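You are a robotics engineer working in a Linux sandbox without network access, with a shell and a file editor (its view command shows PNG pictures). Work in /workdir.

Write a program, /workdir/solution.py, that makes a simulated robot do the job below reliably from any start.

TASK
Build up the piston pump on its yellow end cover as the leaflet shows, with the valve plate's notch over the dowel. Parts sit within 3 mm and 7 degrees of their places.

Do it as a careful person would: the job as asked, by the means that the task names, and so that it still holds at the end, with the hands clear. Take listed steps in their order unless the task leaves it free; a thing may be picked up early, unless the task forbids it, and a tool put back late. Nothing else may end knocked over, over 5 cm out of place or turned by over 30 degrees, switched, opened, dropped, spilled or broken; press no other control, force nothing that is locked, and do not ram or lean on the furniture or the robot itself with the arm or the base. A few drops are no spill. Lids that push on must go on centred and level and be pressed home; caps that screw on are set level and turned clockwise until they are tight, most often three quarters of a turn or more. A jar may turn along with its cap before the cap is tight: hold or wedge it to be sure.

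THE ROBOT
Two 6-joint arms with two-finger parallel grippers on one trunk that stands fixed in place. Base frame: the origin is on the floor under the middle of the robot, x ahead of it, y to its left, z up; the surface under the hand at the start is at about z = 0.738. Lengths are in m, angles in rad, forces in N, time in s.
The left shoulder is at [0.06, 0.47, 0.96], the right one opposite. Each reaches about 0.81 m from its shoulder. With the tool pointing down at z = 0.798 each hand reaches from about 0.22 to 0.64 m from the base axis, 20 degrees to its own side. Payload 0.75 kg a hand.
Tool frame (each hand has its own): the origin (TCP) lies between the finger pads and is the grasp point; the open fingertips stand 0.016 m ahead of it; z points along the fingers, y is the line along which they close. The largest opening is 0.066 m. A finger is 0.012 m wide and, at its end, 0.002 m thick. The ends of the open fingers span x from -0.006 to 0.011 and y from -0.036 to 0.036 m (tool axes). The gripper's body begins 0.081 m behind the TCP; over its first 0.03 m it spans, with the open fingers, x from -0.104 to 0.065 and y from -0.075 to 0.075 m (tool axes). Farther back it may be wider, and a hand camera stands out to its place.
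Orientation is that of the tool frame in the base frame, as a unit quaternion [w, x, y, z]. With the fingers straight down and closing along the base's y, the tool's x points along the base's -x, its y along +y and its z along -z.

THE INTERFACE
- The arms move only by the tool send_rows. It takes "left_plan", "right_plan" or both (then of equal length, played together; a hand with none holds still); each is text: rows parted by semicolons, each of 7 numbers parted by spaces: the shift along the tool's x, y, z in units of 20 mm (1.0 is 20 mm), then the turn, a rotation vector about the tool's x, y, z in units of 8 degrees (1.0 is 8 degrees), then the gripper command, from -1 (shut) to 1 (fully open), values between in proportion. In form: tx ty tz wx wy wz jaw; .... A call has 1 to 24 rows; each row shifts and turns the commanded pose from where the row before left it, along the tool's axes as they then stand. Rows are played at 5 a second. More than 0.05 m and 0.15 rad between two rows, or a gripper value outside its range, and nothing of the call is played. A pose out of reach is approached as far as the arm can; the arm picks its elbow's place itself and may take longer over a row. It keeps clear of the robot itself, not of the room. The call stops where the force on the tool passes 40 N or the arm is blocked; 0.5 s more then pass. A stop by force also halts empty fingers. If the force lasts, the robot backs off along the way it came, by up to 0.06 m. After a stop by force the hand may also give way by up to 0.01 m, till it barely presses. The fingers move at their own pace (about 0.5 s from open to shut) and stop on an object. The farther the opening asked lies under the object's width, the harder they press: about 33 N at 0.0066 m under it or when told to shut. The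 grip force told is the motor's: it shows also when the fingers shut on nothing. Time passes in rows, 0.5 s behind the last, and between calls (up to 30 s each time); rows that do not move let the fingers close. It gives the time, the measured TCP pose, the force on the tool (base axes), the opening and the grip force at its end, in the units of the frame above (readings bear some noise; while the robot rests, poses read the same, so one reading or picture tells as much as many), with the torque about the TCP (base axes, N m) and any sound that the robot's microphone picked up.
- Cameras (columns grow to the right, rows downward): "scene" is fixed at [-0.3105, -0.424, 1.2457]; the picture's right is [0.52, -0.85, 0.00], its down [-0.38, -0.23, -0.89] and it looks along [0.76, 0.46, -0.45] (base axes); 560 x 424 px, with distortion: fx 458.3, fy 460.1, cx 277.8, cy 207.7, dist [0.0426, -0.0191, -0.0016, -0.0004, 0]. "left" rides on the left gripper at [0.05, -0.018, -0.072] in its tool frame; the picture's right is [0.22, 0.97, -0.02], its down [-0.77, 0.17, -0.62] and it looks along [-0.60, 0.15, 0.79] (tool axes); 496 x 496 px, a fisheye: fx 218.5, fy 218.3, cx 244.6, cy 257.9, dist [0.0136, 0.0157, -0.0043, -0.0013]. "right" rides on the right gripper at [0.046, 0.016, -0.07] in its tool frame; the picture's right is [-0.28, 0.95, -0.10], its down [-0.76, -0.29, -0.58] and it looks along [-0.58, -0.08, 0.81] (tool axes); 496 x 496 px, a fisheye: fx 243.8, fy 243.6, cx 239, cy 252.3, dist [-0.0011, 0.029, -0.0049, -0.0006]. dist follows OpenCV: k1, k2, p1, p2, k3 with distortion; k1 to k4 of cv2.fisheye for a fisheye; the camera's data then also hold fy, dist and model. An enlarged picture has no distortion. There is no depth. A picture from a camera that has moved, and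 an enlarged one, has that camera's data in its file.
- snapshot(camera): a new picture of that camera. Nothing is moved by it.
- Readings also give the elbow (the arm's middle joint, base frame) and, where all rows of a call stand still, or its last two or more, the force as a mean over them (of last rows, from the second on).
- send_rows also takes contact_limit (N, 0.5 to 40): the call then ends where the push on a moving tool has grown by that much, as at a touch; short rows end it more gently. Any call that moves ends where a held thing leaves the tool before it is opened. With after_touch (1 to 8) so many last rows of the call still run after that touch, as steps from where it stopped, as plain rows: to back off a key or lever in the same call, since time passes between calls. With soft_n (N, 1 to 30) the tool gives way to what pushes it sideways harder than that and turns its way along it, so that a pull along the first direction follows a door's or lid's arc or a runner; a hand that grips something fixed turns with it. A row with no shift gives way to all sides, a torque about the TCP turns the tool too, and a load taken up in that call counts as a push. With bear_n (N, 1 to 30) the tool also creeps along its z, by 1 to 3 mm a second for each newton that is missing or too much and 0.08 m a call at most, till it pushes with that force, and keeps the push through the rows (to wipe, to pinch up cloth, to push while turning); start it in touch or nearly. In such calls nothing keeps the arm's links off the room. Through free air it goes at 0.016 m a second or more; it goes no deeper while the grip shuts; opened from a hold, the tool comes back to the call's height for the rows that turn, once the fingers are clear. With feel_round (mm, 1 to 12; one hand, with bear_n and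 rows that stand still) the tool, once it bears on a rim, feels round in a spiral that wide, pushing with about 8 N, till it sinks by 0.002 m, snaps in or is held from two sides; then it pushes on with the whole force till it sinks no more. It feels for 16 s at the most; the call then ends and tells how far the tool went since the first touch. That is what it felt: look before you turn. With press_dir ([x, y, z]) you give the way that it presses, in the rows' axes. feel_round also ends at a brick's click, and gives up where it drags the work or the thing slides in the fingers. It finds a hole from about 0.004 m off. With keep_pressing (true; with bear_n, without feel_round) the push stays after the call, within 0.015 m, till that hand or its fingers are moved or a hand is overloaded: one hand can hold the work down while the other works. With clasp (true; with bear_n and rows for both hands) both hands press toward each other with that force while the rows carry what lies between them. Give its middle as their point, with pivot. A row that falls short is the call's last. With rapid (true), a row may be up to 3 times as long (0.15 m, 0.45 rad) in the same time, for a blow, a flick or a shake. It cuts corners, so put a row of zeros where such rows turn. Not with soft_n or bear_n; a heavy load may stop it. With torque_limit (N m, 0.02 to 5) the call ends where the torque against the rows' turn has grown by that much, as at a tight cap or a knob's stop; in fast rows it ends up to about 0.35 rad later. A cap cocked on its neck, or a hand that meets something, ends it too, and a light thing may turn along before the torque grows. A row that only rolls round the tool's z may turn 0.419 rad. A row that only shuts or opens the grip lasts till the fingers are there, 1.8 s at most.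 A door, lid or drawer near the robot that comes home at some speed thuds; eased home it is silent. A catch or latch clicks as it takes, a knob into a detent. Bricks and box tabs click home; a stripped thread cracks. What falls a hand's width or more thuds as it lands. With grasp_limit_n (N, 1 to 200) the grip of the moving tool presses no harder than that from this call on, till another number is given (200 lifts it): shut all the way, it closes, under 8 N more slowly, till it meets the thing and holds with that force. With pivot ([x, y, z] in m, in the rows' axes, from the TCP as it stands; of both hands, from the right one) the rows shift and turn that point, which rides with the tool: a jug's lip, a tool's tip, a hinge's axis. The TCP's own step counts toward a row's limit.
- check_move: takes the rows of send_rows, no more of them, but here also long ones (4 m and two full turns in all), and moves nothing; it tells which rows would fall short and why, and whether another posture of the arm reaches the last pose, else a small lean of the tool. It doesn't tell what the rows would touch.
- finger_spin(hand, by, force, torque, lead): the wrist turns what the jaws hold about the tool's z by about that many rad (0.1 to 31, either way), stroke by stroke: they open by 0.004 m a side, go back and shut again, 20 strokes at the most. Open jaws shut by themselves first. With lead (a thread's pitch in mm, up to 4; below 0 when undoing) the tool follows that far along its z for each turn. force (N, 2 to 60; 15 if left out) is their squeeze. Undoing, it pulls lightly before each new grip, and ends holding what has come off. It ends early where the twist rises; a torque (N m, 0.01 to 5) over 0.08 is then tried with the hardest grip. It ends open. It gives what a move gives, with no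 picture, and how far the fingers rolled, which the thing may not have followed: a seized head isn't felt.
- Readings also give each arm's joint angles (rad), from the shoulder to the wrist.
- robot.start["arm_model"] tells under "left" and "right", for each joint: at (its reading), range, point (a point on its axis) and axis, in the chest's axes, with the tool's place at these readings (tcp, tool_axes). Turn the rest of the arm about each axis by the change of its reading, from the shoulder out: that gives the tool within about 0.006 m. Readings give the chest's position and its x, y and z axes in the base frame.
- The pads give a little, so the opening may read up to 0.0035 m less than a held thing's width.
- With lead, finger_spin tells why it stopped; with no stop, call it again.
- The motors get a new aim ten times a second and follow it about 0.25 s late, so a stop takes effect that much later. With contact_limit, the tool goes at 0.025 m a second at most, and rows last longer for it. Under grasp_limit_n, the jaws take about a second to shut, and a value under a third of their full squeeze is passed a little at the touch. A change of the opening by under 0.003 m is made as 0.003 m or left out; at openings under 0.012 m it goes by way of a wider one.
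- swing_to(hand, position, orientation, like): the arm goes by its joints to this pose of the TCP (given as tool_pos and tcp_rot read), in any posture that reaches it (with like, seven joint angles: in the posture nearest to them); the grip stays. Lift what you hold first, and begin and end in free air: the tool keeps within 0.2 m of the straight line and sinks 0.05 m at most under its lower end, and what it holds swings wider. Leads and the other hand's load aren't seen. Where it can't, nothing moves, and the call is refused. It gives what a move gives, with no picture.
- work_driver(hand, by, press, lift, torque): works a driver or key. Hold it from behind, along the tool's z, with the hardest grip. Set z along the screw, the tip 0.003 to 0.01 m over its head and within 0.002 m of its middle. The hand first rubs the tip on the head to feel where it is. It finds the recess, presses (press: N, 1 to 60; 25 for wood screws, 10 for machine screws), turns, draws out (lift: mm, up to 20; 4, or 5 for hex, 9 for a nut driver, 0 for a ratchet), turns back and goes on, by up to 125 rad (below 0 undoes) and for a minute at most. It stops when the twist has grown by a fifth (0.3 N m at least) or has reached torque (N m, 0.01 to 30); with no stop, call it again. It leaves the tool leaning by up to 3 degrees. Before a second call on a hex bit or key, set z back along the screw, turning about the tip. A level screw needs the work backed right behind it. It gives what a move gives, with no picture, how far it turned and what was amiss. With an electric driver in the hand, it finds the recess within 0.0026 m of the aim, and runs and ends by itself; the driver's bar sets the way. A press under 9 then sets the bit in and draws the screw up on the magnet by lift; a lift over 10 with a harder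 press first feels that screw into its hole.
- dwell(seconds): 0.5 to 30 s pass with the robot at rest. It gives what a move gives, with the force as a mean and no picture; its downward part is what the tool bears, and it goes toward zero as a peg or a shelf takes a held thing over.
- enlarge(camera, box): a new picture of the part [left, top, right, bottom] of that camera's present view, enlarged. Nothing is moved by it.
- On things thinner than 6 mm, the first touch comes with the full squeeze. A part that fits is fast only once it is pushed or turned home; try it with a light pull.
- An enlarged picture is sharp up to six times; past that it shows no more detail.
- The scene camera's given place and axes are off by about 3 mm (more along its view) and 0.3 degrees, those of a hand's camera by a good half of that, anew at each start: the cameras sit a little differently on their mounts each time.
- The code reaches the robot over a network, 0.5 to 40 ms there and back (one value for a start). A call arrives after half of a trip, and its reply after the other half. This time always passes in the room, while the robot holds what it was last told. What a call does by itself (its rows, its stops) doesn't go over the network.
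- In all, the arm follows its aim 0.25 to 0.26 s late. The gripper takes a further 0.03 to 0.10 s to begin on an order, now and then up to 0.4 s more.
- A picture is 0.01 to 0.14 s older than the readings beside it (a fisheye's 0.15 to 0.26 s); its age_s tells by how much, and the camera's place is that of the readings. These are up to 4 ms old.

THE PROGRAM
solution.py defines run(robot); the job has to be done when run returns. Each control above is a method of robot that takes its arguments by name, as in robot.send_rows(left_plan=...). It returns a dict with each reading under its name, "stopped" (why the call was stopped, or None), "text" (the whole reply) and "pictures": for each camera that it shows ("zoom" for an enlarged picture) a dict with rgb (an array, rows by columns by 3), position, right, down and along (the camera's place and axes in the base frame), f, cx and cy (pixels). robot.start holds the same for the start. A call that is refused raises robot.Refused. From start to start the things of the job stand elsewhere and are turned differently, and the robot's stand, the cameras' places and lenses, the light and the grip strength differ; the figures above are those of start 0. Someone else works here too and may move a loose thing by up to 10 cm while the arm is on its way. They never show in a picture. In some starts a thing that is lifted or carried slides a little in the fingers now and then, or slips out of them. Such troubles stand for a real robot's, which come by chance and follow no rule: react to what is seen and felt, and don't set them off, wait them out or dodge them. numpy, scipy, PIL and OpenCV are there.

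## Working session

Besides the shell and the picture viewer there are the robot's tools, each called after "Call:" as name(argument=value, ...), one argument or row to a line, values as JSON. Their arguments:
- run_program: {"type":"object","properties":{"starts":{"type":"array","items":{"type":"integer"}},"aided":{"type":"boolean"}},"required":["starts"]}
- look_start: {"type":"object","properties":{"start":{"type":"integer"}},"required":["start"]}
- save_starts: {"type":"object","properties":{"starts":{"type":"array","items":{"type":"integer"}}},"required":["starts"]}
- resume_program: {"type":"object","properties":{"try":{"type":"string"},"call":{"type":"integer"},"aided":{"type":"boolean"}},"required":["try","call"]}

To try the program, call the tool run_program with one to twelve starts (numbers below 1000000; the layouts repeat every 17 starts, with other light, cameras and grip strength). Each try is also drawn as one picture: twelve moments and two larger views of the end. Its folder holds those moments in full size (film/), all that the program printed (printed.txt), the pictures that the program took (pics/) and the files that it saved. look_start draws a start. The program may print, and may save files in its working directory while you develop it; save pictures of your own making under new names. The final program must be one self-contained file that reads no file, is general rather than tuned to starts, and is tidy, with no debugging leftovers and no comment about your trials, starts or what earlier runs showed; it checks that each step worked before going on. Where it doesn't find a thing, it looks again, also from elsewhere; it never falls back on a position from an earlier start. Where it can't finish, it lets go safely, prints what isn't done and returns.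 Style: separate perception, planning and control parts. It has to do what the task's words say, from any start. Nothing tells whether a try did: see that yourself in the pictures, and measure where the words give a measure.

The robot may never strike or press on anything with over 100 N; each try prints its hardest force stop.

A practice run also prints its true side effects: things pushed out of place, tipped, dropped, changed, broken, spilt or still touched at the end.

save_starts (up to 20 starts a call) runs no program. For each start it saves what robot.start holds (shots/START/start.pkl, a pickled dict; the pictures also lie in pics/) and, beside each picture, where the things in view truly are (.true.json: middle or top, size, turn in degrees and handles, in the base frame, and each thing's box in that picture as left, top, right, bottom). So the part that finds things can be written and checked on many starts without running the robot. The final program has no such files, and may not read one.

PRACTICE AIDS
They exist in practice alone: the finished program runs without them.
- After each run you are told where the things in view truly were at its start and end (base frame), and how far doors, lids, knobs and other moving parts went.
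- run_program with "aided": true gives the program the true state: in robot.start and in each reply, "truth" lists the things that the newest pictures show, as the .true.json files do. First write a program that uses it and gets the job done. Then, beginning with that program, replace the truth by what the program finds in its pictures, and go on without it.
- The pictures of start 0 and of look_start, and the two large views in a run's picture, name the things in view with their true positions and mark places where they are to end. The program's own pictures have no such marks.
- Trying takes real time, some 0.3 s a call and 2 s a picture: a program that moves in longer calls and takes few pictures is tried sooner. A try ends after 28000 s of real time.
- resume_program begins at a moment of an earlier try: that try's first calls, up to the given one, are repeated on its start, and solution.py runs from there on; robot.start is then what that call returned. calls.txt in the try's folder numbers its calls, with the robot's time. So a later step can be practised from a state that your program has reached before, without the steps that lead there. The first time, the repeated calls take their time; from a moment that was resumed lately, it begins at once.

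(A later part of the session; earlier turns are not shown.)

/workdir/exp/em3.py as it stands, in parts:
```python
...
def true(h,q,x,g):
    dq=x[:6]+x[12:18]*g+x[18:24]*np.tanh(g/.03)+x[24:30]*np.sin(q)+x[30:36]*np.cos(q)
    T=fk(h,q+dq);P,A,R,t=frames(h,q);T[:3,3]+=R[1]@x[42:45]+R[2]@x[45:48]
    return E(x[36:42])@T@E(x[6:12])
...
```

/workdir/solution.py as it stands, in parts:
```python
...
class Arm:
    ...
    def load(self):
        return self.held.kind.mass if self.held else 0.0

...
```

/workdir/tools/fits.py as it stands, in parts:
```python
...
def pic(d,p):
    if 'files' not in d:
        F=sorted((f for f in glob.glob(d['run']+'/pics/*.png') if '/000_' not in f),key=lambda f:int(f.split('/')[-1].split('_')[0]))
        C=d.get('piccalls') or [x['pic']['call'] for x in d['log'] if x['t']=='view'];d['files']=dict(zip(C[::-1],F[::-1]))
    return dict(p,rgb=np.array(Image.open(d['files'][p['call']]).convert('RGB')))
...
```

Call:
run_program(
  starts=[188,194,195,202,203,204,206,207,208,209,210,213],
  aided=false,
)

```text
start 188: the program ran to its end; ended at 1472 s after 1307 calls; force stops 0; side effects: none; picture: runs/056_start188/film.png
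truly, at the start (base frame, m): valve plate middle [0.353, 0.166, 0.767], turned -117.0 degrees; cylinder barrel middle [0.399, 0.404, 0.767], turned -154.0 degrees; barrel spring middle [0.319, -0.126, 0.751], turned 77.0 degrees; ball guide middle [0.537, 0.054, 0.753], turned -9.0 degrees; retainer plate middle [0.359, 0.078, 0.765], turned 94.0 degrees; drive shaft middle [0.488, -0.4, 0.814], turned 135.0 degrees; thrust plate middle [0.346, 0.254, 0.768], turned 71.0 degrees; pump piston middle [0.361, -0.173, 0.772], turned 40.0 degrees; pump piston middle [0.352, -0.249, 0.772], turned -156.0 degrees; pump piston middle [0.323, -0.227, 0.772], turned -110.0 degrees; pump piston middle [0.331, -0.489, 0.772], turned 5.0 degrees; pump piston middle [0.556, -0.164, 0.772], turned 115.0 degrees; pump piston middle [0.502, -0.221, 0.772], turned -159.0 degrees; pump piston middle [0.561, -0.34, 0.772], turned 98.0 degrees; pump end cover middle [0.453, -0.089, 0.764], turned -130.0 degrees; parts board middle [0.4, 0.169, 0.755], turned -86.0 degrees
truly, at the end (base frame, m): valve plate middle [0.453, -0.089, 0.781], turned -134.0 degrees; cylinder barrel middle [0.452, -0.089, 0.807], turned -130.0 degrees; ball guide middle [0.452, -0.089, 0.848], turned 53.0 degrees; retainer plate middle [0.452, -0.089, 0.851], turned 128.0 degrees; drive shaft middle [0.453, -0.089, 0.82], turned 94.0 degrees; thrust plate middle [0.453, -0.09, 0.864], turned 73.0 degrees; pump piston middle [0.467, -0.102, 0.832], turned 84.0 degrees; pump piston middle [0.461, -0.072, 0.831], turned -6.0 degrees; pump piston middle [0.433, -0.085, 0.832], turned -58.0 degrees; pump piston middle [0.452, -0.109, 0.831], turned 130.0 degrees; pump piston middle [0.471, -0.085, 0.831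], turned -53.0 degrees; pump piston middle [0.437, -0.101, 0.831], turned 59.0 degrees; piston block middle [0.464, -0.337, 0.76], turned -91.0 degrees; parts board middle [0.398, 0.168, 0.755], turned -86.0 degrees; pump end cover middle [0.453, -0.089, 0.764], turned -130.0 degrees; leaflet middle [0.713, -0.161, 0.877], turned -78.0 degrees
Trying again: the arm cannot go there
The pump is built up.

start 194: the program ran to its end; ended at 1596 s after 1399 calls; force stops 0; side effects: none; picture: runs/056_start194/film.png
truly, at the start (base frame, m): valve plate middle [0.444, 0.083, 0.762], turned 96.0 degrees; cylinder barrel middle [0.579, 0.1, 0.771], turned 24.0 degrees; barrel spring middle [0.339, -0.061, 0.746], turned 131.0 degrees; ball guide middle [0.32, 0.175, 0.748], turned -171.0 degrees; retainer plate middle [0.433, 0.17, 0.761], turned 93.0 degrees; drive shaft middle [0.514, -0.389, 0.809], turned -68.0 degrees; thrust plate middle [0.422, 0.257, 0.763], turned 63.0 degrees; pump piston middle [0.337, -0.097, 0.768], turned 75.0 degrees; pump piston middle [0.456, -0.31, 0.772], turned 119.0 degrees; pump piston middle [0.374, -0.337, 0.768], turned -86.0 degrees; pump piston middle [0.533, -0.475, 0.768], turned 144.0 degrees; pump piston middle [0.53, -0.236, 0.768], turned 100.0 degrees; pump piston middle [0.506, -0.305, 0.772], turned -66.0 degrees; pump piston middle [0.602, -0.316, 0.768], turned -28.0 degrees; piston block middle [0.483, -0.329, 0.755], turned -85.0 degrees; pump end cover middle [0.51, -0.087, 0.76], turned -93.0 degrees
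truly, at the end (base frame, m): valve plate middle [0.51, -0.088, 0.776], turned -95.0 degrees; cylinder barrel middle [0.51, -0.088, 0.802], turned 63.0 degrees; barrel spring middle [0.511, -0.088, 0.83], turned 155.0 degrees; ball guide middle [0.511, -0.088, 0.844], turned -159.0 degrees; retainer plate middle [0.51, -0.088, 0.847], turned 113.0 degrees; drive shaft middle [0.51, -0.087, 0.815], turned -169.0 degrees; thrust plate middle [0.51, -0.087, 0.86], turned 62.0 degrees; pump piston middle [0.53, -0.088, 0.827], turned 154.0 degrees; pump piston middle [0.523, -0.073, 0.827], turned -85.0 degrees; pump piston middle [0.493, -0.079, 0.827], turned -170.0 degrees; pump piston middle [0.506, -0.069, 0.827], turned 25.0 degrees; pump piston middle [0.506, -0.107, 0.827], turned 124.0 degrees; pump piston middle [0.493, -0.096, 0.827], turned -97.0 degrees; pump piston middle [0.522, -0.103, 0.827], turned 34.0 degrees; piston block middle [0.485, -0.328, 0.755], turned -85.0 degrees; parts board middle [0.478, 0.177, 0.751], turned -82.0 degrees
Trying again: stopped in row 5 (right hand): the held thing left the tool; the commanded pose is now the measured one
The pump is built up.

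start 195: the program ran to its end; ended at 1545 s after 1368 calls; force stops 0; side effects: none; picture: runs/056_start195/film.png
truly, at the start (base frame, m): valve plate middle [0.318, 0.069, 0.761], turned 165.0 degrees; cylinder barrel middle [0.295, 0.353, 0.761], turned -167.0 degrees; barrel spring middle [0.337, 0.129, 0.754], turned -56.0 degrees; ball guide middle [0.583, 0.195, 0.747], turned -78.0 degrees; retainer plate middle [0.281, 0.148, 0.76], turned 120.0 degrees; drive shaft middle [0.709, -0.261, 0.808], turned 48.0 degrees; thrust plate middle [0.246, 0.229, 0.762], turned 142.0 degrees; pump piston middle [0.555, -0.328, 0.767], turned -10.0 degrees; pump piston middle [0.541, -0.245, 0.767], turned -139.0 degrees; pump piston middle [0.596, -0.403, 0.767], turned 15.0 degrees; pump piston middle [0.719, -0.377, 0.767], turned -145.0 degrees; pump piston middle [0.643, 0.007, 0.767], turned 97.0 degrees; pump piston middle [0.658, -0.194, 0.771], turned -132.0 degrees; pump piston middle [0.612, -0.367, 0.767], turned 118.0 degrees; parts board middle [0.326, 0.169, 0.75], turned -66.0 degrees; pump end cover middle [0.558, -0.027, 0.758], turned -58.0 degrees
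truly, at the end (base frame, m): valve plate middle [0.558, -0.026, 0.775], turned 121.0 degrees; cylinder barrel middle [0.557, -0.027, 0.801], turned -57.0 degrees; barrel spring middle [0.556, -0.027, 0.829], turned -37.0 degrees; ball guide middle [0.557, -0.027, 0.843], turned -53.0 degrees; retainer plate middle [0.557, -0.027, 0.845], turned 148.0 degrees; drive shaft middle [0.557, -0.027, 0.814], turned 62.0 degrees; thrust plate middle [0.556, -0.028, 0.859], turned -160.0 degrees; pump piston middle [0.559, -0.007, 0.826], turned 176.0 degrees; pump piston middle [0.573, -0.016, 0.826], turned -19.0 degrees; pump piston middle [0.576, -0.033, 0.826], turned 106.0 degrees; pump piston middle [0.547, -0.043, 0.826], turned -147.0 degrees; pump piston middle [0.543, -0.013, 0.826], turned -75.0 degrees; pump piston middle [0.538, -0.029, 0.826], turned 158.0 degrees; pump piston middle [0.564, -0.045, 0.826], turned -176.0 degrees; parts board middle [0.325, 0.169, 0.75], turned -66.0 degrees; piston block middle [0.649, -0.226, 0.754], turned -53.0 degrees
Trying again: stopped in row 20 (left hand): the held thing left the tool; the commanded pose is now the measured one
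The pump is built up.

start 202: the program ran to its end; ended at 1472 s after 1318 calls; force stops 0; side effects: none; picture: runs/056_start202/film.png
truly, at the start (base frame, m): valve plate middle [0.345, 0.037, 0.753], turned -37.0 degrees; cylinder barrel middle [0.562, 0.061, 0.753], turned 4.0 degrees; barrel spring middle [0.315, 0.319, 0.737], turned 141.0 degrees; ball guide middle [0.534, 0.29, 0.739], turned 99.0 degrees; retainer plate middle [0.328, 0.123, 0.752], turned 94.0 degrees; drive shaft middle [0.571, -0.392, 0.8], turned -81.0 degrees; thrust plate middle [0.308, 0.209, 0.754], turned 122.0 degrees; pump piston middle [0.405, -0.116, 0.759], turned -150.0 degrees; pump piston middle [0.527, -0.183, 0.759], turned 6.0 degrees; pump piston middle [0.378, -0.276, 0.759], turned 66.0 degrees; pump piston middle [0.415, -0.36, 0.759], turned 171.0 degrees; pump piston middle [0.559, -0.188, 0.759], turned 105.0 degrees; pump piston middle [0.627, -0.246, 0.759], turned 64.0 degrees; pump piston middle [0.661, -0.19, 0.759], turned -154.0 degrees; pump end cover middle [0.502, -0.083, 0.75], turned -66.0 degrees; parts board middle [0.374, 0.133, 0.742], turned -78.0 degrees
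truly, at the end (base frame, m): valve plate middle [0.502, -0.083, 0.767], turned -66.0 degrees; cylinder barrel middle [0.501, -0.082, 0.793], turned 39.0 degrees; barrel spring middle [0.5, -0.083, 0.821], turned -163.0 degrees; ball guide middle [0.501, -0.082, 0.835], turned 151.0 degrees; retainer plate middle [0.501, -0.082, 0.837], turned 141.0 degrees; drive shaft middle [0.501, -0.082, 0.806], turned -104.0 degrees; thrust plate middle [0.5, -0.081, 0.851], turned 137.0 degrees; pump piston middle [0.518, -0.091, 0.818], turned -93.0 degrees; pump piston middle [0.489, -0.067, 0.818], turned -128.0 degrees; pump piston middle [0.505, -0.063, 0.818], turned -108.0 degrees; pump piston middle [0.518, -0.074, 0.818], turned -57.0 degrees; pump piston middle [0.481, -0.082, 0.818], turned 42.0 degrees; pump piston middle [0.505, -0.101, 0.818], turned 136.0 degrees; pump piston middle [0.489, -0.097, 0.818], turned -167.0 degrees; piston block middle [0.531, -0.337, 0.746], turned -76.0 degrees; parts board middle [0.374, 0.133, 0.742], turned -78.0 degrees
Trying again: the ball guide is no longer where it was
The pump is built up.

start 203: the program ran to its end; ended at 1515 s after 1321 calls; force stops 0; side effects: none; picture: runs/056_start203/film.png
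truly, at the start (base frame, m): valve plate middle [0.365, 0.216, 0.758], turned 169.0 degrees; cylinder barrel middle [0.459, 0.339, 0.767], turned -1.0 degrees; barrel spring middle [0.627, 0.239, 0.742], turned 116.0 degrees; ball guide middle [0.365, 0.039, 0.744], turned 75.0 degrees; retainer plate middle [0.382, 0.13, 0.757], turned -77.0 degrees; drive shaft middle [0.555, -0.31, 0.805], turned 74.0 degrees; thrust plate middle [0.348, 0.302, 0.759], turned -1.0 degrees; pump piston middle [0.394, -0.197, 0.764], turned -79.0 degrees; pump piston middle [0.486, -0.241, 0.768], turned -9.0 degrees; pump piston middle [0.398, -0.297, 0.764], turned -145.0 degrees; pump piston middle [0.387, -0.4, 0.764], turned -77.0 degrees; pump piston middle [0.564, 0.002, 0.764], turned -154.0 degrees; pump piston middle [0.534, -0.228, 0.768], turned -6.0 degrees; pump piston middle [0.603, -0.145, 0.764], turned 21.0 degrees; parts board middle [0.412, 0.225, 0.747], turned -79.0 degrees; pump end cover middle [0.483, -0.009, 0.756], turned -76.0 degrees
truly, at the end (base frame, m): valve plate middle [0.483, -0.01, 0.772], turned -77.0 degrees; cylinder barrel middle [0.483, -0.011, 0.798], turned 27.0 degrees; barrel spring middle [0.483, -0.011, 0.826], turned 129.0 degrees; ball guide middle [0.484, -0.011, 0.84], turned 98.0 degrees; retainer plate middle [0.484, -0.011, 0.843], turned -76.0 degrees; drive shaft middle [0.484, -0.011, 0.811], turned -23.0 degrees; thrust plate middle [0.484, -0.012, 0.856], turned -81.0 degrees; pump piston middle [0.469, -0.024, 0.823], turned -137.0 degrees; pump piston middle [0.492, 0.007, 0.823], turned 141.0 degrees; pump piston middle [0.465, -0.007, 0.823], turned 112.0 degrees; pump piston middle [0.484, -0.031, 0.823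], turned -49.0 degrees; pump piston middle [0.475, 0.006, 0.823], turned -10.0 degrees; pump piston middle [0.499, -0.023, 0.823], turned 59.0 degrees; pump piston middle [0.503, -0.006, 0.823], turned 137.0 degrees; parts board middle [0.411, 0.227, 0.747], turned -79.0 degrees; piston block middle [0.515, -0.253, 0.751], turned -76.0 degrees
Trying again: the retainer plate sits tight on its spigot
The pump is built up.

start 204: the program ran to its end; ended at 1395 s after 1229 calls; force stops 0; side effects: none; picture: runs/056_start204/film.png
truly, at the start (base frame, m): valve plate middle [0.4, 0.194, 0.752], turned 22.0 degrees; cylinder barrel middle [0.671, 0.183, 0.752], turned -27.0 degrees; barrel spring middle [0.501, 0.265, 0.745], turned 157.0 degrees; ball guide middle [0.595, 0.38, 0.738], turned 25.0 degrees; retainer plate middle [0.38, 0.108, 0.751], turned 76.0 degrees; drive shaft middle [0.417, -0.388, 0.799], turned -79.0 degrees; thrust plate middle [0.421, 0.279, 0.753], turned -1.0 degrees; pump piston middle [0.282, -0.06, 0.758], turned -112.0 degrees; pump piston middle [0.252, -0.28, 0.758], turned -88.0 degrees; pump piston middle [0.362, -0.353, 0.762], turned -48.0 degrees; pump piston middle [0.263, -0.355, 0.758], turned -37.0 degrees; pump piston middle [0.536, -0.181, 0.758], turned -76.0 degrees; pump piston middle [0.397, -0.164, 0.758], turned -95.0 degrees; pump piston middle [0.411, -0.347, 0.762], turned 35.0 degrees; pump end cover middle [0.456, -0.071, 0.75], turned -120.0 degrees; parts board middle [0.447, 0.183, 0.741], turned -104.0 degrees
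truly, at the end (base frame, m): valve plate middle [0.456, -0.071, 0.766], turned -121.0 degrees; cylinder barrel middle [0.456, -0.072, 0.792], turned 36.0 degrees; ball guide middle [0.456, -0.072, 0.834], turned 104.0 degrees; retainer plate middle [0.456, -0.072, 0.837], turned -170.0 degrees; drive shaft middle [0.456, -0.072, 0.806], turned -108.0 degrees; thrust plate middle [0.455, -0.073, 0.85], turned -49.0 degrees; pump piston middle [0.443, -0.087, 0.817], turned -154.0 degrees; pump piston middle [0.436, -0.071, 0.817], turned -105.0 degrees; pump piston middle [0.459, -0.091, 0.817], turned -54.0 degrees; pump piston middle [0.473, -0.081, 0.817], turned 58.0 degrees; pump piston middle [0.461, -0.053, 0.817], turned 69.0 degrees; pump piston middle [0.445, -0.056, 0.817], turned -72.0 degrees; piston block middle [0.388, -0.329, 0.745], turned -81.0 degrees; parts board middle [0.445, 0.183, 0.741], turned -104.0 degrees; pump end cover middle [0.456, -0.071, 0.75], turned -121.0 degrees
Trying again: the retainer plate sits tight on its spigot
The pump is built up.

start 206: the program ran to its end; ended at 1452 s after 1259 calls; force stops 0; side effects: none; picture: runs/056_start206/film.png
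truly, at the start (base frame, m): valve plate middle [0.315, 0.234, 0.757], turned 90.0 degrees; cylinder barrel middle [0.387, 0.262, 0.766], turned -5.0 degrees; barrel spring middle [0.559, 0.055, 0.741], turned 55.0 degrees; ball guide middle [0.322, -0.111, 0.743], turned 84.0 degrees; retainer plate middle [0.334, 0.059, 0.755], turned -82.0 degrees; drive shaft middle [0.46, -0.422, 0.804], turned -65.0 degrees; thrust plate middle [0.324, 0.146, 0.758], turned -172.0 degrees; pump piston middle [0.498, -0.242, 0.762], turned 102.0 degrees; pump piston middle [0.31, -0.429, 0.762], turned -61.0 degrees; pump piston middle [0.331, -0.337, 0.762], turned 104.0 degrees; pump piston middle [0.367, -0.515, 0.762], turned -44.0 degrees; pump piston middle [0.543, -0.159, 0.762], turned 4.0 degrees; pump piston middle [0.442, -0.237, 0.762], turned -44.0 degrees; pump piston middle [0.519, -0.292, 0.762], turned 58.0 degrees; parts board middle [0.372, 0.151, 0.745], turned -84.0 degrees; pump end cover middle [0.446, -0.123, 0.754], turned -140.0 degrees
truly, at the end (base frame, m): valve plate middle [0.446, -0.123, 0.771], turned -141.0 degrees; cylinder barrel middle [0.445, -0.123, 0.797], turned 15.0 degrees; barrel spring middle [0.445, -0.122, 0.825], turned 84.0 degrees; ball guide middle [0.445, -0.122, 0.839], turned 129.0 degrees; retainer plate middle [0.445, -0.122, 0.841], turned -36.0 degrees; drive shaft middle [0.445, -0.123, 0.81], turned -69.0 degrees; thrust plate middle [0.446, -0.122, 0.854], turned 153.0 degrees; pump piston middle [0.456, -0.107, 0.822], turned -105.0 degrees; pump piston middle [0.441, -0.142, 0.821], turned -59.0 degrees; pump piston middle [0.428, -0.132, 0.822], turned 57.0 degrees; pump piston middle [0.427, -0.115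, 0.822], turned -108.0 degrees; pump piston middle [0.458, -0.138, 0.822], turned 59.0 degrees; pump piston middle [0.465, -0.122, 0.822], turned 54.0 degrees; pump piston middle [0.44, -0.104, 0.822], turned -74.0 degrees; piston block middle [0.434, -0.359, 0.75], turned -88.0 degrees; parts board middle [0.371, 0.151, 0.745], turned -84.0 degrees
Trying again: the retainer plate sits tight on its spigot
The pump is built up.

start 207: the program ran to its end; ended at 1406 s after 1273 calls; force stops 0; side effects: none; picture: runs/056_start207/film.png
truly, at the start (base frame, m): valve plate middle [0.409, 0.213, 0.759], turned 133.0 degrees; cylinder barrel middle [0.534, 0.191, 0.768], turned 143.0 degrees; barrel spring middle [0.335, 0.102, 0.743], turned -169.0 degrees; ball guide middle [0.558, 0.344, 0.754], turned -39.0 degrees; retainer plate middle [0.422, 0.299, 0.758], turned 62.0 degrees; drive shaft middle [0.445, -0.307, 0.806], turned -83.0 degrees; thrust plate middle [0.437, 0.386, 0.76], turned -44.0 degrees; pump piston middle [0.321, -0.093, 0.765], turned 8.0 degrees; pump piston middle [0.411, -0.215, 0.769], turned -136.0 degrees; pump piston middle [0.332, -0.216, 0.765], turned 153.0 degrees; pump piston middle [0.531, -0.364, 0.765], turned -16.0 degrees; pump piston middle [0.552, -0.014, 0.765], turned -3.0 degrees; pump piston middle [0.573, -0.14, 0.765], turned -121.0 degrees; pump piston middle [0.55, -0.233, 0.765], turned 113.0 degrees; pump end cover middle [0.449, 0.012, 0.757], turned -74.0 degrees; parts board middle [0.47, 0.292, 0.748], turned -99.0 degrees
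truly, at the end (base frame, m): valve plate middle [0.45, 0.011, 0.773], turned -76.0 degrees; cylinder barrel middle [0.45, 0.01, 0.799], turned -179.0 degrees; barrel spring middle [0.449, 0.011, 0.827], turned -136.0 degrees; ball guide middle [0.45, 0.01, 0.841], turned -25.0 degrees; retainer plate middle [0.45, 0.01, 0.844], turned 78.0 degrees; drive shaft middle [0.45, 0.011, 0.813], turned -151.0 degrees; thrust plate middle [0.449, 0.01, 0.857], turned -62.0 degrees; pump piston middle [0.431, 0.014, 0.824], turned 110.0 degrees; pump piston middle [0.435, -0.002, 0.824], turned 82.0 degrees; pump piston middle [0.458, 0.028, 0.824], turned 141.0 degrees; pump piston middle [0.45, -0.009, 0.824], turned 2.0 degrees; pump piston middle [0.469, 0.015, 0.824], turned -20.0 degrees; pump piston middle [0.465, -0.002, 0.824], turned -173.0 degrees; parts board middle [0.47, 0.292, 0.748], turned -100.0 degrees; piston block middle [0.431, -0.241, 0.752], turned -100.0 degrees
The pump is built up.

start 208: the program ran to its end; ended at 1315 s after 1187 calls; force stops 0; side effects: none; picture: runs/056_start208/film.png
truly, at the start (base frame, m): valve plate middle [0.404, 0.115, 0.759], turned -147.0 degrees; cylinder barrel middle [0.519, 0.116, 0.768], turned 91.0 degrees; barrel spring middle [0.494, 0.43, 0.743], turned -161.0 degrees; ball guide middle [0.611, 0.325, 0.745], turned 29.0 degrees; retainer plate middle [0.404, 0.203, 0.757], turned -68.0 degrees; drive shaft middle [0.48, -0.335, 0.806], turned -79.0 degrees; thrust plate middle [0.402, 0.291, 0.76], turned -44.0 degrees; pump piston middle [0.329, -0.239, 0.764], turned 6.0 degrees; pump piston middle [0.377, -0.277, 0.764], turned -3.0 degrees; pump piston middle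 [0.355, -0.322, 0.764], turned -56.0 degrees; pump piston middle [0.382, -0.413, 0.764], turned 29.0 degrees; pump piston middle [0.439, -0.137, 0.764], turned -90.0 degrees; pump piston middle [0.56, -0.236, 0.764], turned 149.0 degrees; pump piston middle [0.48, -0.293, 0.768], turned 160.0 degrees; parts board middle [0.451, 0.204, 0.747], turned -89.0 degrees; pump end cover middle [0.484, -0.02, 0.756], turned -73.0 degrees
truly, at the end (base frame, m): valve plate middle [0.484, -0.02, 0.773], turned -73.0 degrees; cylinder barrel middle [0.484, -0.021, 0.799], turned -175.0 degrees; barrel spring middle [0.484, -0.021, 0.826], turned -119.0 degrees; ball guide middle [0.485, -0.021, 0.84], turned 124.0 degrees; retainer plate middle [0.485, -0.021, 0.843], turned -21.0 degrees; drive shaft middle [0.484, -0.021, 0.812], turned -81.0 degrees; thrust plate middle [0.484, -0.022, 0.856], turned -45.0 degrees; pump piston middle [0.486, -0.04, 0.823], turned 15.0 degrees; pump piston middle [0.47, -0.034, 0.823], turned -19.0 degrees; pump piston middle [0.465, -0.018, 0.823], turned -116.0 degrees; pump piston middle [0.474, -0.004, 0.823], turned -76.0 degrees; pump piston middle [0.503, -0.015, 0.823], turned 34.0 degrees; pump piston middle [0.501, -0.032, 0.823], turned -85.0 degrees; pump piston middle [0.491, -0.003, 0.823], turned -9.0 degrees; piston block middle [0.456, -0.27, 0.752], turned -90.0 degrees; parts board middle [0.452, 0.204, 0.747], turned -89.0 degrees
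The pump is built up.

start 209: the program ran to its end; ended at 1479 s after 1347 calls; force stops 0; side effects: none; picture: runs/056_start209/film.png
truly, at the start (base frame, m): valve plate middle [0.325, 0.175, 0.767], turned -170.0 degrees; cylinder barrel middle [0.34, -0.086, 0.767], turned -158.0 degrees; barrel spring middle [0.569, 0.178, 0.751], turned -95.0 degrees; ball guide middle [0.386, 0.387, 0.762], turned -169.0 degrees; retainer plate middle [0.319, 0.264, 0.766], turned 117.0 degrees; drive shaft middle [0.534, -0.327, 0.814], turned -52.0 degrees; thrust plate middle [0.315, 0.351, 0.768], turned -155.0 degrees; pump piston middle [0.401, -0.271, 0.773], turned 53.0 degrees; pump piston middle [0.326, -0.292, 0.773], turned 10.0 degrees; pump piston middle [0.357, -0.329, 0.773], turned 136.0 degrees; pump piston middle [0.414, -0.375, 0.773], turned -3.0 degrees; pump piston middle [0.403, -0.148, 0.773], turned 180.0 degrees; pump piston middle [0.53, -0.243, 0.777], turned -157.0 degrees; pump piston middle [0.68, -0.278, 0.773], turned 122.0 degrees; pump end cover middle [0.483, -0.006, 0.765], turned -80.0 degrees; piston block middle [0.506, -0.265, 0.76], turned -88.0 degrees
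truly, at the end (base frame, m): valve plate middle [0.483, -0.006, 0.781], turned -81.0 degrees; cylinder barrel middle [0.483, -0.007, 0.807], turned -28.0 degrees; barrel spring middle [0.484, -0.007, 0.835], turned -50.0 degrees; ball guide middle [0.484, -0.008, 0.849], turned -179.0 degrees; retainer plate middle [0.484, -0.008, 0.852], turned 177.0 degrees; drive shaft middle [0.484, -0.007, 0.82], turned -88.0 degrees; thrust plate middle [0.484, -0.008, 0.865], turned -157.0 degrees; pump piston middle [0.476, 0.011, 0.832], turned -120.0 degrees; pump piston middle [0.483, -0.027, 0.832], turned -2.0 degrees; pump piston middle [0.468, -0.019, 0.832], turned 96.0 degrees; pump piston middle [0.465, -0.002, 0.832], turned -97.0 degrees; pump piston middle [0.493, 0.01, 0.832], turned -63.0 degrees; pump piston middle [0.498, -0.02, 0.832], turned -88.0 degrees; pump piston middle [0.503, -0.004, 0.832], turned -117.0 degrees; parts board middle [0.369, 0.265, 0.756], turned -87.0 degrees; piston block middle [0.506, -0.265, 0.76], turned -87.0 degrees
Trying again: the cylinder barrel is no longer where it was
The pump is built up.

start 210: the program ran to its end; ended at 1283 s after 1220 calls; force stops 0; side effects: none; picture: runs/056_start210/film.png
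truly, at the start (base frame, m): valve plate middle [0.332, 0.149, 0.757], turned -123.0 degrees; cylinder barrel middle [0.523, 0.415, 0.757], turned -133.0 degrees; barrel spring middle [0.46, 0.132, 0.75], turned -96.0 degrees; ball guide middle [0.535, 0.187, 0.743], turned -146.0 degrees; retainer plate middle [0.315, 0.235, 0.756], turned -56.0 degrees; drive shaft middle [0.523, -0.304, 0.804], turned -2.0 degrees; thrust plate middle [0.297, 0.322, 0.758], turned 46.0 degrees; pump piston middle [0.35, -0.009, 0.763], turned -81.0 degrees; pump piston middle [0.338, -0.127, 0.763], turned -38.0 degrees; pump piston middle [0.344, -0.267, 0.763], turned 119.0 degrees; pump piston middle [0.56, -0.389, 0.763], turned -72.0 degrees; pump piston middle [0.609, -0.031, 0.763], turned 28.0 degrees; pump piston middle [0.591, -0.142, 0.763], turned 30.0 degrees; pump piston middle [0.609, -0.231, 0.763], turned -24.0 degrees; parts board middle [0.361, 0.245, 0.746], turned -79.0 degrees; pump end cover middle [0.475, -0.008, 0.754], turned -60.0 degrees
truly, at the end (base frame, m): valve plate middle [0.475, -0.007, 0.771], turned -61.0 degrees; cylinder barrel middle [0.474, -0.009, 0.797], turned -110.0 degrees; barrel spring middle [0.473, -0.008, 0.825], turned -22.0 degrees; ball guide middle [0.473, -0.009, 0.839], turned -98.0 degrees; retainer plate middle [0.474, -0.009, 0.842], turned 43.0 degrees; drive shaft middle [0.474, -0.009, 0.81], turned -11.0 degrees; thrust plate middle [0.473, -0.009, 0.855], turned 61.0 degrees; pump piston middle [0.49, 0.001, 0.822], turned 28.0 degrees; pump piston middle [0.476, 0.011, 0.822], turned 129.0 degrees; pump piston middle [0.46, 0.006, 0.822], turned 1.0 degrees; pump piston middle [0.454, -0.01, 0.822],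 turned -115.0 degrees; pump piston middle [0.463, -0.025, 0.822], turned 15.0 degrees; pump piston middle [0.48, -0.027, 0.822], turned 94.0 degrees; pump piston middle [0.492, -0.015, 0.822], turned 59.0 degrees; parts board middle [0.362, 0.244, 0.746], turned -78.0 degrees; piston block middle [0.487, -0.246, 0.75], turned -80.0 degrees
The pump is built up.

start 213: the program ran to its end; ended at 1465 s after 1329 calls; force stops 0; side effects: none; picture: runs/056_start213/film.png
truly, at the start (base frame, m): valve plate middle [0.495, 0.188, 0.77], turned 166.0 degrees; cylinder barrel middle [0.689, 0.288, 0.77], turned 88.0 degrees; barrel spring middle [0.392, 0.213, 0.754], turned 169.0 degrees; ball guide middle [0.568, 0.149, 0.765], turned 152.0 degrees; retainer plate middle [0.51, 0.276, 0.768], turned 69.0 degrees; drive shaft middle [0.431, -0.325, 0.817], turned -148.0 degrees; thrust plate middle [0.524, 0.362, 0.771], turned 117.0 degrees; pump piston middle [0.403, -0.008, 0.775], turned -46.0 degrees; pump piston middle [0.35, -0.073, 0.775], turned 174.0 degrees; pump piston middle [0.322, -0.31, 0.775], turned -142.0 degrees; pump piston middle [0.371, -0.391, 0.775], turned 62.0 degrees; pump piston middle [0.522, -0.16, 0.775], turned -172.0 degrees; pump piston middle [0.631, -0.262, 0.775], turned 136.0 degrees; pump piston middle [0.521, -0.209, 0.775], turned 68.0 degrees; piston block middle [0.421, -0.258, 0.763], turned -103.0 degrees; pump end cover middle [0.526, 0.005, 0.767], turned -105.0 degrees
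truly, at the end (base frame, m): valve plate middle [0.526, 0.005, 0.784], turned -106.0 degrees; cylinder barrel middle [0.527, 0.004, 0.81], turned 101.0 degrees; barrel spring middle [0.527, 0.005, 0.838], turned -124.0 degrees; ball guide middle [0.528, 0.004, 0.852], turned -155.0 degrees; retainer plate middle [0.528, 0.004, 0.854], turned 101.0 degrees; drive shaft middle [0.527, 0.004, 0.823], turned 145.0 degrees; thrust plate middle [0.528, 0.003, 0.867], turned 113.0 degrees; pump piston middle [0.535, -0.014, 0.835], turned -28.0 degrees; pump piston middle [0.518, -0.013, 0.835], turned 115.0 degrees; pump piston middle [0.508, 0.001, 0.835], turned 139.0 degrees; pump piston middle [0.543, 0.016, 0.835], turned -158.0 degrees; pump piston middle [0.528, 0.024, 0.835], turned 7.0 degrees; pump piston middle [0.546, -0.001, 0.835], turned -145.0 degrees; pump piston middle [0.512, 0.017, 0.835], turned -66.0 degrees; piston block middle [0.42, -0.259, 0.763], turned -104.0 degrees; parts board middle [0.514, 0.269, 0.758], turned -95.0 degrees
Trying again: stopped in row 8 (left hand): the held thing left the tool; the commanded pose is now the measured one
Trying again: the ball guide is no longer where it was
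Trying again: the retainer plate is no longer where it was
Trying again: the thrust plate is no longer where it was
The pump is built up.
```

```bash
cd /workdir; cp solution.py solution_056.py; ls runs/056_start195 runs/056_start195/film | head -40; ls runs | grep -E "start(8|25|42|144|127|110|161|178)$"; cat runs/056_start195/printed.txt; python3 - <<'E'
import json,glob
for s in (8,42):
    for f in glob.glob(f'shots/{s}/pics/*scene*.true.json'):
        d=json.load(open(f))
        for t in (d if isinstance(d,list) else d.get('things',d)):
            if 'cover' in str(t.get('name')) or 'valve' in str(t.get('name')): print(s,t)
E
grep -n "left the tool" -B3 -A3 runs/056_start195/calls.txt | cut -c1-220; head -5 runs/056_start195/calls.txt | cut -c1-300
```

```text
runs/056_start195:
calls.txt
film
film.png
pics
printed.txt
solution.py

runs/056_start195/film:
00_0s.png
01_56s.png
02_92s.png
03_151s.png
04_235s.png
05_380s.png
06_527s.png
07_724s.png
08_892s.png
09_1099s.png
10_1284s.png
11_1545s.png
012_start8
040_start8
043_start8
047_start8
048_start8
049_start144
053_start144
Trying again: stopped in row 20 (left hand): the held thing left the tool; the commanded pose is now the measured one
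The pump is built up.
8 {'name': 'valve plate', 'centre': [0.318, 0.069, 0.758], 'size': [0.058, 0.058, 0.008], 'yaw': 165.0, 'tilt': 0, 'foot_top_z': [0.754, 0.762], 'box': [228, 151, 247, 167]}
8 {'name': 'pump end cover', 'centre': [0.558, -0.027, 0.755], 'size': [0.136, 0.112, 0.038], 'yaw': -58.0, 'tilt': 0, 'foot_top_z': [0.736, 0.774], 'box': [289, 171, 342, 215]}
42 {'name': 'valve plate', 'centre': [0.318, 0.069, 0.755], 'size': [0.058, 0.058, 0.008], 'yaw': 165.0, 'tilt': 0, 'foot_top_z': [0.751, 0.759], 'box': [260, 165, 281, 181]}
42 {'name': 'pump end cover', 'centre': [0.558, -0.027, 0.752], 'size': [0.136, 0.112, 0.038], 'yaw': -58.0, 'tilt': 0, 'foot_top_z': [0.733, 0.772], 'box': [310, 206, 361, 253]}
1 5.3 s send_rows
2 6.0 s send_rows
3 6.8 s swing_to
4 12.1 s send_rows
5 14.0 s send_rows
```

View /workdir/runs/056_start195/film.png

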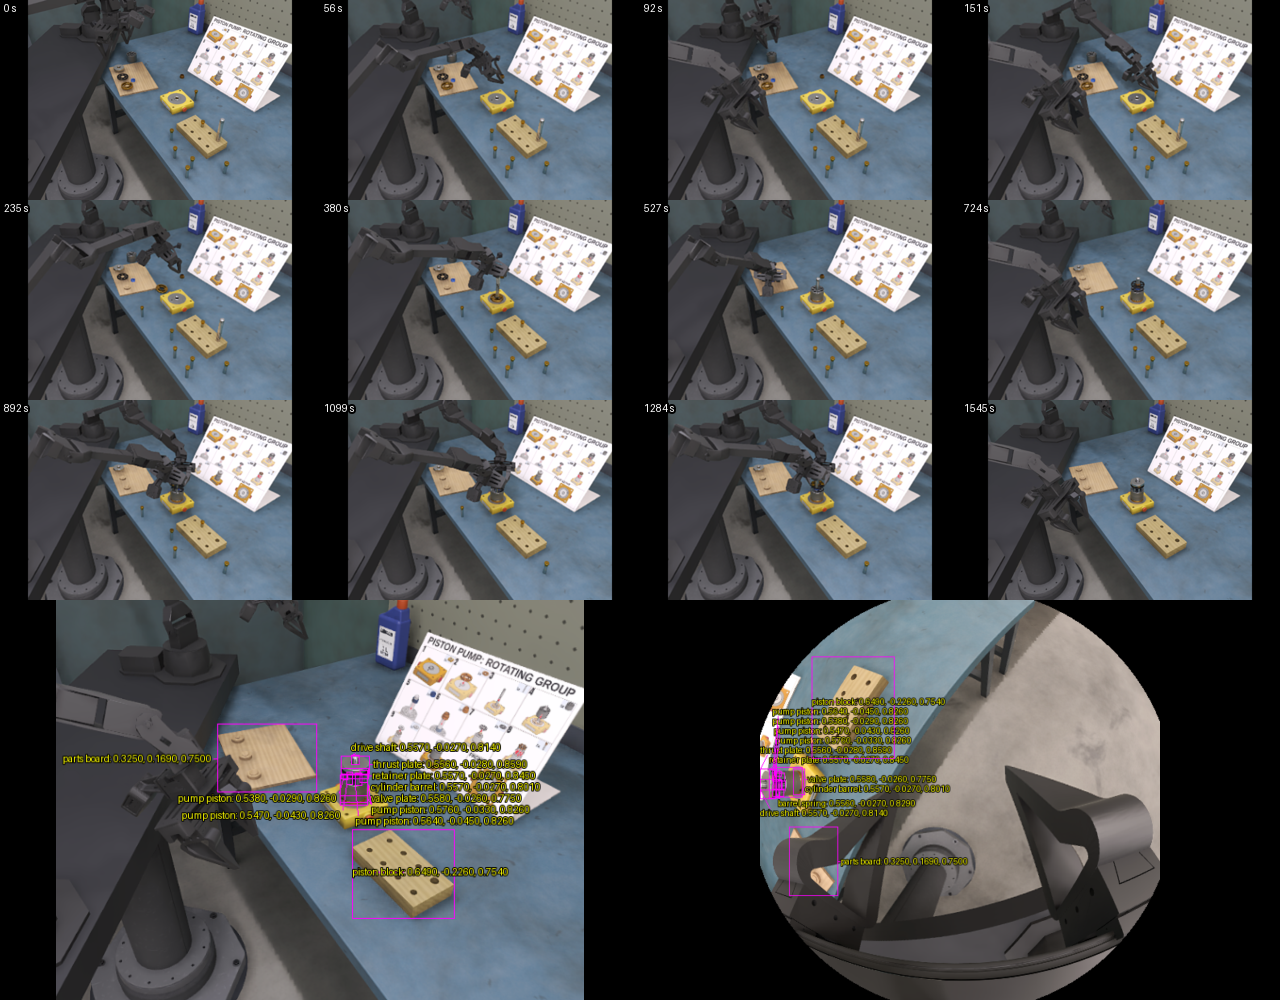

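```bash
cd /workdir; awk '$2>130 && $2<345' runs/056_start195/calls.txt | grep -v send_rows | tr '\n' ';' | cut -c1-3000; echo; ls runs/056_start195/pics | head -5; cat tools/pics.py
```

```text
136 134.2 s enlarge;140 137.0 s enlarge;164 167.5 s enlarge;182 194.8 s enlarge;185 196.7 s enlarge;206 232.1 s swing_to;208 236.0 s swing_to;211 237.4 s enlarge;216 245.5 s snapshot;217 246.0 s enlarge;222 261.2 s enlarge;226 267.1 s enlarge;242 300.6 s enlarge;243 300.6 s enlarge;246 303.1 s enlarge;262 319.4 s enlarge;263 319.4 s enlarge;270 336.3 s enlarge;273 338.2 s enlarge;

000_left.json
000_left.png
000_right.json
000_right.png
000_scene.json
# pics.py RUN:call,call RUN:lo-hi ... [w=400] -> v/a.png
from fits import *
ims=[];w=400;cols=4
for a in sys.argv[1:]:
    if a.startswith('w='): w=int(a[2:]);continue
    if a.startswith('c='): cols=int(a[2:]);continue
    run,cs=a.split(':');d=load(run)
    for c in cs.split(','):
        lo,hi=(c.split('-')*2)[:2]
        for k in d['piccalls']:
            if int(lo)<=k<=int(hi):
                im=pic(d,dict(call=k))['rgb'].copy();cv2.putText(im,'%s %d'%(run,k),(4,16),0,.5,(255,255,0));ims.append(im)
print(len(ims));mont(ims[:20],'/workdir/v/a.png',cols,w)
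```

```bash
cd /workdir && ls runs/056_start195/pics | grep png | sed -n 40,90p | tr '\n' ' '; cat > tools/pp.py <<'E'
# pp.py RUNDIR call,call,lo-hi [w] [cols] -> v/a.png  (no hooks needed)
import sys,glob,cv2,numpy as np
run=glob.glob('/workdir/runs/'+sys.argv[1])[0]
calls=[int(l.split()[0]) for l in open(run+'/calls.txt') if l.split()[3] in('enlarge','snapshot')]
fs=sorted(f for f in glob.glob(run+'/pics/*.png') if '/000_' not in f)
print(len(calls),len(fs))
w=int(sys.argv[3]) if len(sys.argv)>3 else 400;cols=int(sys.argv[4]) if len(sys.argv)>4 else 4
ims=[]
for c in sys.argv[2].split(','):
    lo,hi=(c.split('-')*2)[:2]
    for k,f in zip(calls,fs):
        if int(lo)<=k<=int(hi):
            im=cv2.resize(cv2.imread(f),(w,w),interpolation=cv2.INTER_AREA);cv2.putText(im,'%d %s'%(k,f.split('/')[-1]),(4,16),0,.5,(0,255,255));ims.append(im)
while len(ims)%cols: ims.append(ims[0]*0)
cv2.imwrite('/workdir/v/a.png',np.vstack([np.hstack(ims[i:i+cols]) for i in range(0,len(ims),cols)]))
E
python3 tools/pp.py 056_start195 182-273
```

```text
1063_zoom.png 1064_zoom.png 1065_zoom.png 1069_zoom.png 106_zoom.png 1070_zoom.png 1090_zoom.png 110_left.png 1118_zoom.png 1119_zoom.png 111_zoom.png 1120_zoom.png 1128_zoom.png 1134_zoom.png 1138_zoom.png 1141_zoom.png 1160_zoom.png 1161_zoom.png 1162_zoom.png 1166_zoom.png 1167_zoom.png 117_right.png 118_zoom.png 1192_zoom.png 119_zoom.png 1219_zoom.png 1220_zoom.png 1221_zoom.png 1227_zoom.png 1233_zoom.png 1237_zoom.png 1240_zoom.png 124_right.png 1258_zoom.png 1259_zoom.png 1260_zoom.png 1264_zoom.png 1265_zoom.png 1280_zoom.png 128_right.png 1292_zoom.png 1293_zoom.png 1299_zoom.png 129_zoom.png 1300_zoom.png 1301_zoom.png 1304_zoom.png 1305_zoom.png 130_zoom.png 131_zoom.png 1326_zoom.png 220 220
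```

```bash
cd /workdir && cat > tools/pp.py <<'E'
# pp.py RUNDIR call,call,lo-hi [w] [cols] -> v/a.png  (no hooks needed)
import sys,glob,cv2,numpy as np
run=glob.glob('/workdir/runs/'+sys.argv[1])[0]
fs=sorted((int(f.split('/')[-1].split('_')[0]),f) for f in glob.glob(run+'/pics/*.png'))
w=int(sys.argv[3]) if len(sys.argv)>3 else 400;cols=int(sys.argv[4]) if len(sys.argv)>4 else 4
ims=[]
for c in sys.argv[2].split(','):
    lo,hi=(c.split('-')*2)[:2]
    for k,f in fs:
        if int(lo)<=k<=int(hi):
            im=cv2.resize(cv2.imread(f),(w,w),interpolation=cv2.INTER_AREA);cv2.putText(im,f.split('/')[-1],(4,16),0,.5,(0,255,255));ims.append(im)
print(len(ims));ims=ims[:24]
while len(ims)%cols: ims.append(ims[0]*0)
cv2.imwrite('/workdir/v/a.png',np.vstack([np.hstack(ims[i:i+cols]) for i in range(0,len(ims),cols)]))
E
python3 tools/pp.py 056_start195 182-273
```

```text
8
```

View /workdir/v/a.png

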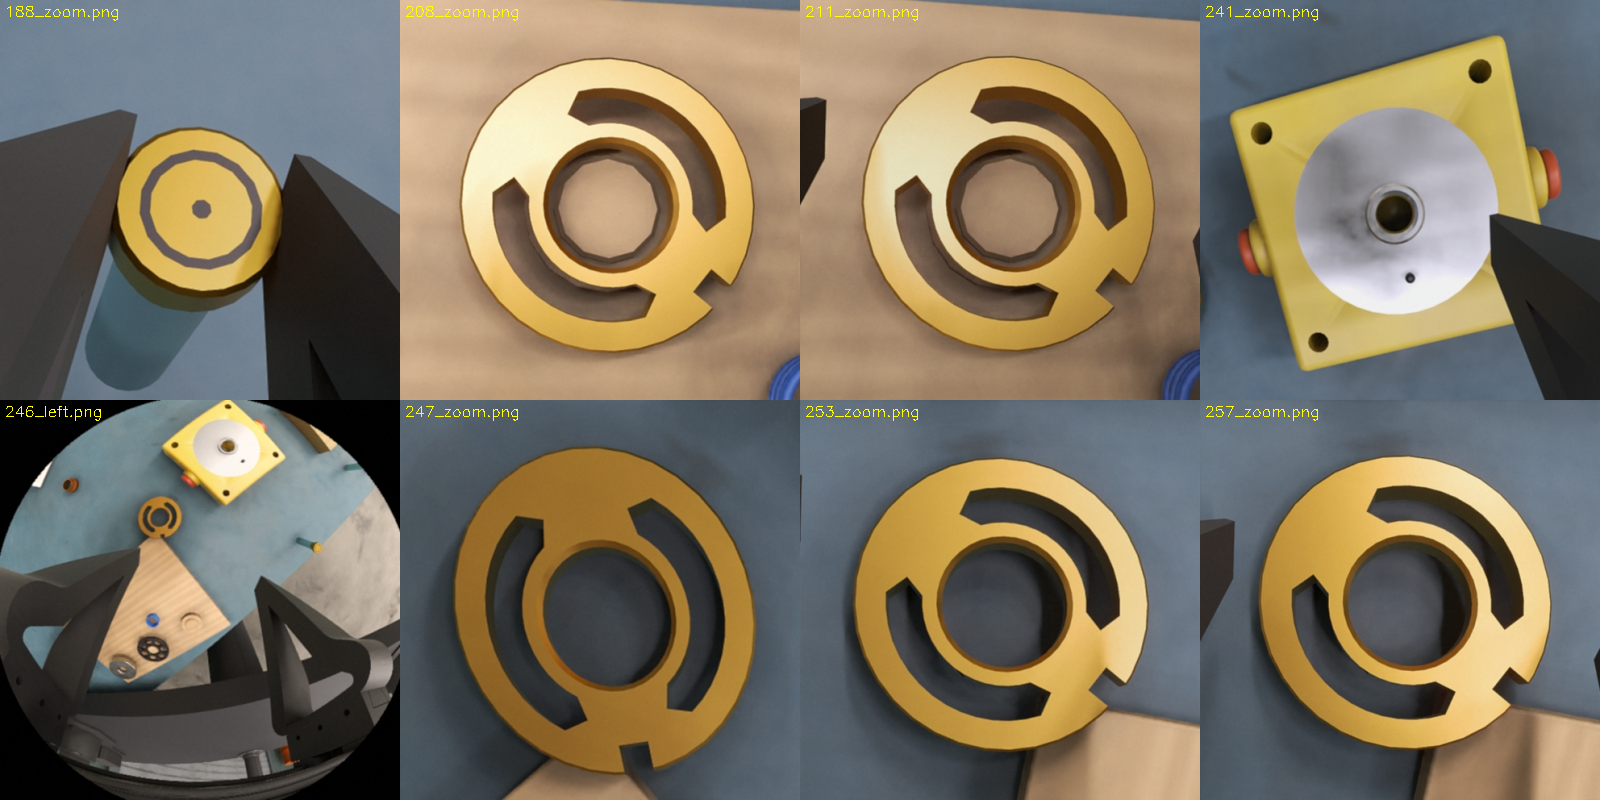

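```bash
cd /workdir && ls runs/056_start195/pics | grep png | sort -n | tr '\n' ' ' | cut -c1-1500; echo; grep -vn send_rows runs/056_start195/calls.txt | head -70 | cut -d: -f2 | tr '\n' ';'
```

```text
000_left.png 000_right.png 000_scene.png 010_left.png 011_zoom.png 016_zoom.png 019_zoom.png 024_zoom.png 029_zoom.png 033_zoom.png 039_zoom.png 043_zoom.png 046_zoom.png 051_zoom.png 054_zoom.png 059_right.png 063_right.png 067_right.png 070_right.png 076_left.png 080_left.png 083_left.png 087_left.png 091_left.png 092_zoom.png 093_zoom.png 094_zoom.png 096_zoom.png 097_zoom.png 100_left.png 101_zoom.png 105_left.png 106_zoom.png 110_left.png 111_zoom.png 117_right.png 118_zoom.png 119_zoom.png 124_right.png 128_right.png 129_zoom.png 130_zoom.png 131_zoom.png 132_zoom.png 133_zoom.png 134_zoom.png 135_zoom.png 136_zoom.png 137_zoom.png 138_zoom.png 139_zoom.png 143_right.png 147_right.png 148_zoom.png 155_zoom.png 160_zoom.png 188_zoom.png 208_zoom.png 211_zoom.png 241_zoom.png 246_left.png 247_zoom.png 253_zoom.png 257_zoom.png 275_zoom.png 276_zoom.png 279_zoom.png 296_zoom.png 297_zoom.png 305_zoom.png 308_zoom.png 331_zoom.png 332_zoom.png 335_zoom.png 368_zoom.png 369_zoom.png 376_zoom.png 379_zoom.png 398_zoom.png 399_zoom.png 400_zoom.png 404_zoom.png 427_zoom.png 428_zoom.png 429_zoom.png 437_zoom.png 441_zoom.png 468_zoom.png 469_zoom.png 470_zoom.png 473_zoom.png 499_zoom.png 500_zoom.png 501_zoom.png 508_zoom.png 511_zoom.png 527_zoom.png 528_zoom.png 529_zoom.png 533_zoom.png 556_zoom.png 557_zoom.png 558_zoom.png 565_zoom.png 568_zoom.png 580_zoom.png 586_zoom.png 587_zoom.png 588_zoom.png 589_zoom.png 592_zoom.png 622_zoom.png 623_zoom.png 624_zoom.png 625_zoo

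3 6.8 s swing_to;6 14.7 s swing_to;8 15.4 s snapshot;9 15.5 s enlarge;13 18.6 s enlarge;16 21.7 s enlarge;20 26.9 s enlarge;24 33.1 s enlarge;28 36.0 s enlarge;33 44.0 s enlarge;36 47.2 s enlarge;39 51.4 s enlarge;43 57.2 s enlarge;46 59.5 s enlarge;50 63.1 s snapshot;54 66.6 s snapshot;57 69.5 s snapshot;60 72.3 s snapshot;65 79.0 s snapshot;68 81.8 s snapshot;71 84.7 s snapshot;74 87.5 s snapshot;78 90.6 s snapshot;79 91.0 s enlarge;80 91.8 s enlarge;81 92.2 s enlarge;82 92.3 s enlarge;83 92.4 s enlarge;86 95.7 s snapshot;87 95.9 s enlarge;90 99.3 s snapshot;91 99.5 s enlarge;95 103.3 s snapshot;96 103.5 s enlarge;101 110.2 s snapshot;102 110.3 s enlarge;103 110.4 s enlarge;107 114.2 s snapshot;111 118.0 s snapshot;112 118.1 s enlarge;113 118.1 s enlarge;114 118.2 s enlarge;115 118.2 s enlarge;116 118.3 s enlarge;117 118.3 s enlarge;118 118.4 s enlarge;119 118.4 s enlarge;120 118.5 s enlarge;121 118.5 s enlarge;122 118.6 s enlarge;125 121.7 s snapshot;129 124.8 s snapshot;130 125.0 s enlarge;136 134.2 s enlarge;140 137.0 s enlarge;164 167.5 s enlarge;182 194.8 s enlarge;185 196.7 s enlarge;206 232.1 s swing_to;208 236.0 s swing_to;211 237.4 s enlarge;216 245.5 s snapshot;217 246.0 s enlarge;222 261.2 s enlarge;226 267.1 s enlarge;242 300.6 s enlarge;243 300.6 s enlarge;246 303.1 s enlarge;262 319.4 s enlarge;263 319.4 s enlarge;
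```

```bash
cd /workdir && python3 tools/pp.py 056_start195 211,257,275-297 496 4; ls runs/*start8*/ runs/*start144*/ | head -40; ls start0 start0/pics; ls v | head -50
```

```text
7
runs/012_start8/:
calls.txt
film
film.png
log.pkl
pics
printed.txt
solution.py
trace.txt

runs/040_start8/:
calls.txt
ck_156.pkl
ck_210.pkl
ck_263.pkl
ck_324.pkl
ck_381.pkl
ck_445.pkl
ck_503.pkl
ck_587.pkl
ck_669.pkl
film
film.png
log.pkl
pics
printed.txt
solution.py
trace.txt

runs/043_start8/:
calls.txt
ck_1077.pkl
ck_1169.pkl
ck_122.pkl
ck_1256.pkl
ck_1268.pkl
ck_1289.pkl
ck_157.pkl
ck_209.pkl
ck_258.pkl
start0:
pics

start0/pics:
000_left.json
000_left.png
000_right.json
000_right.png
000_scene.json
000_scene.png
a.png
b.png
```

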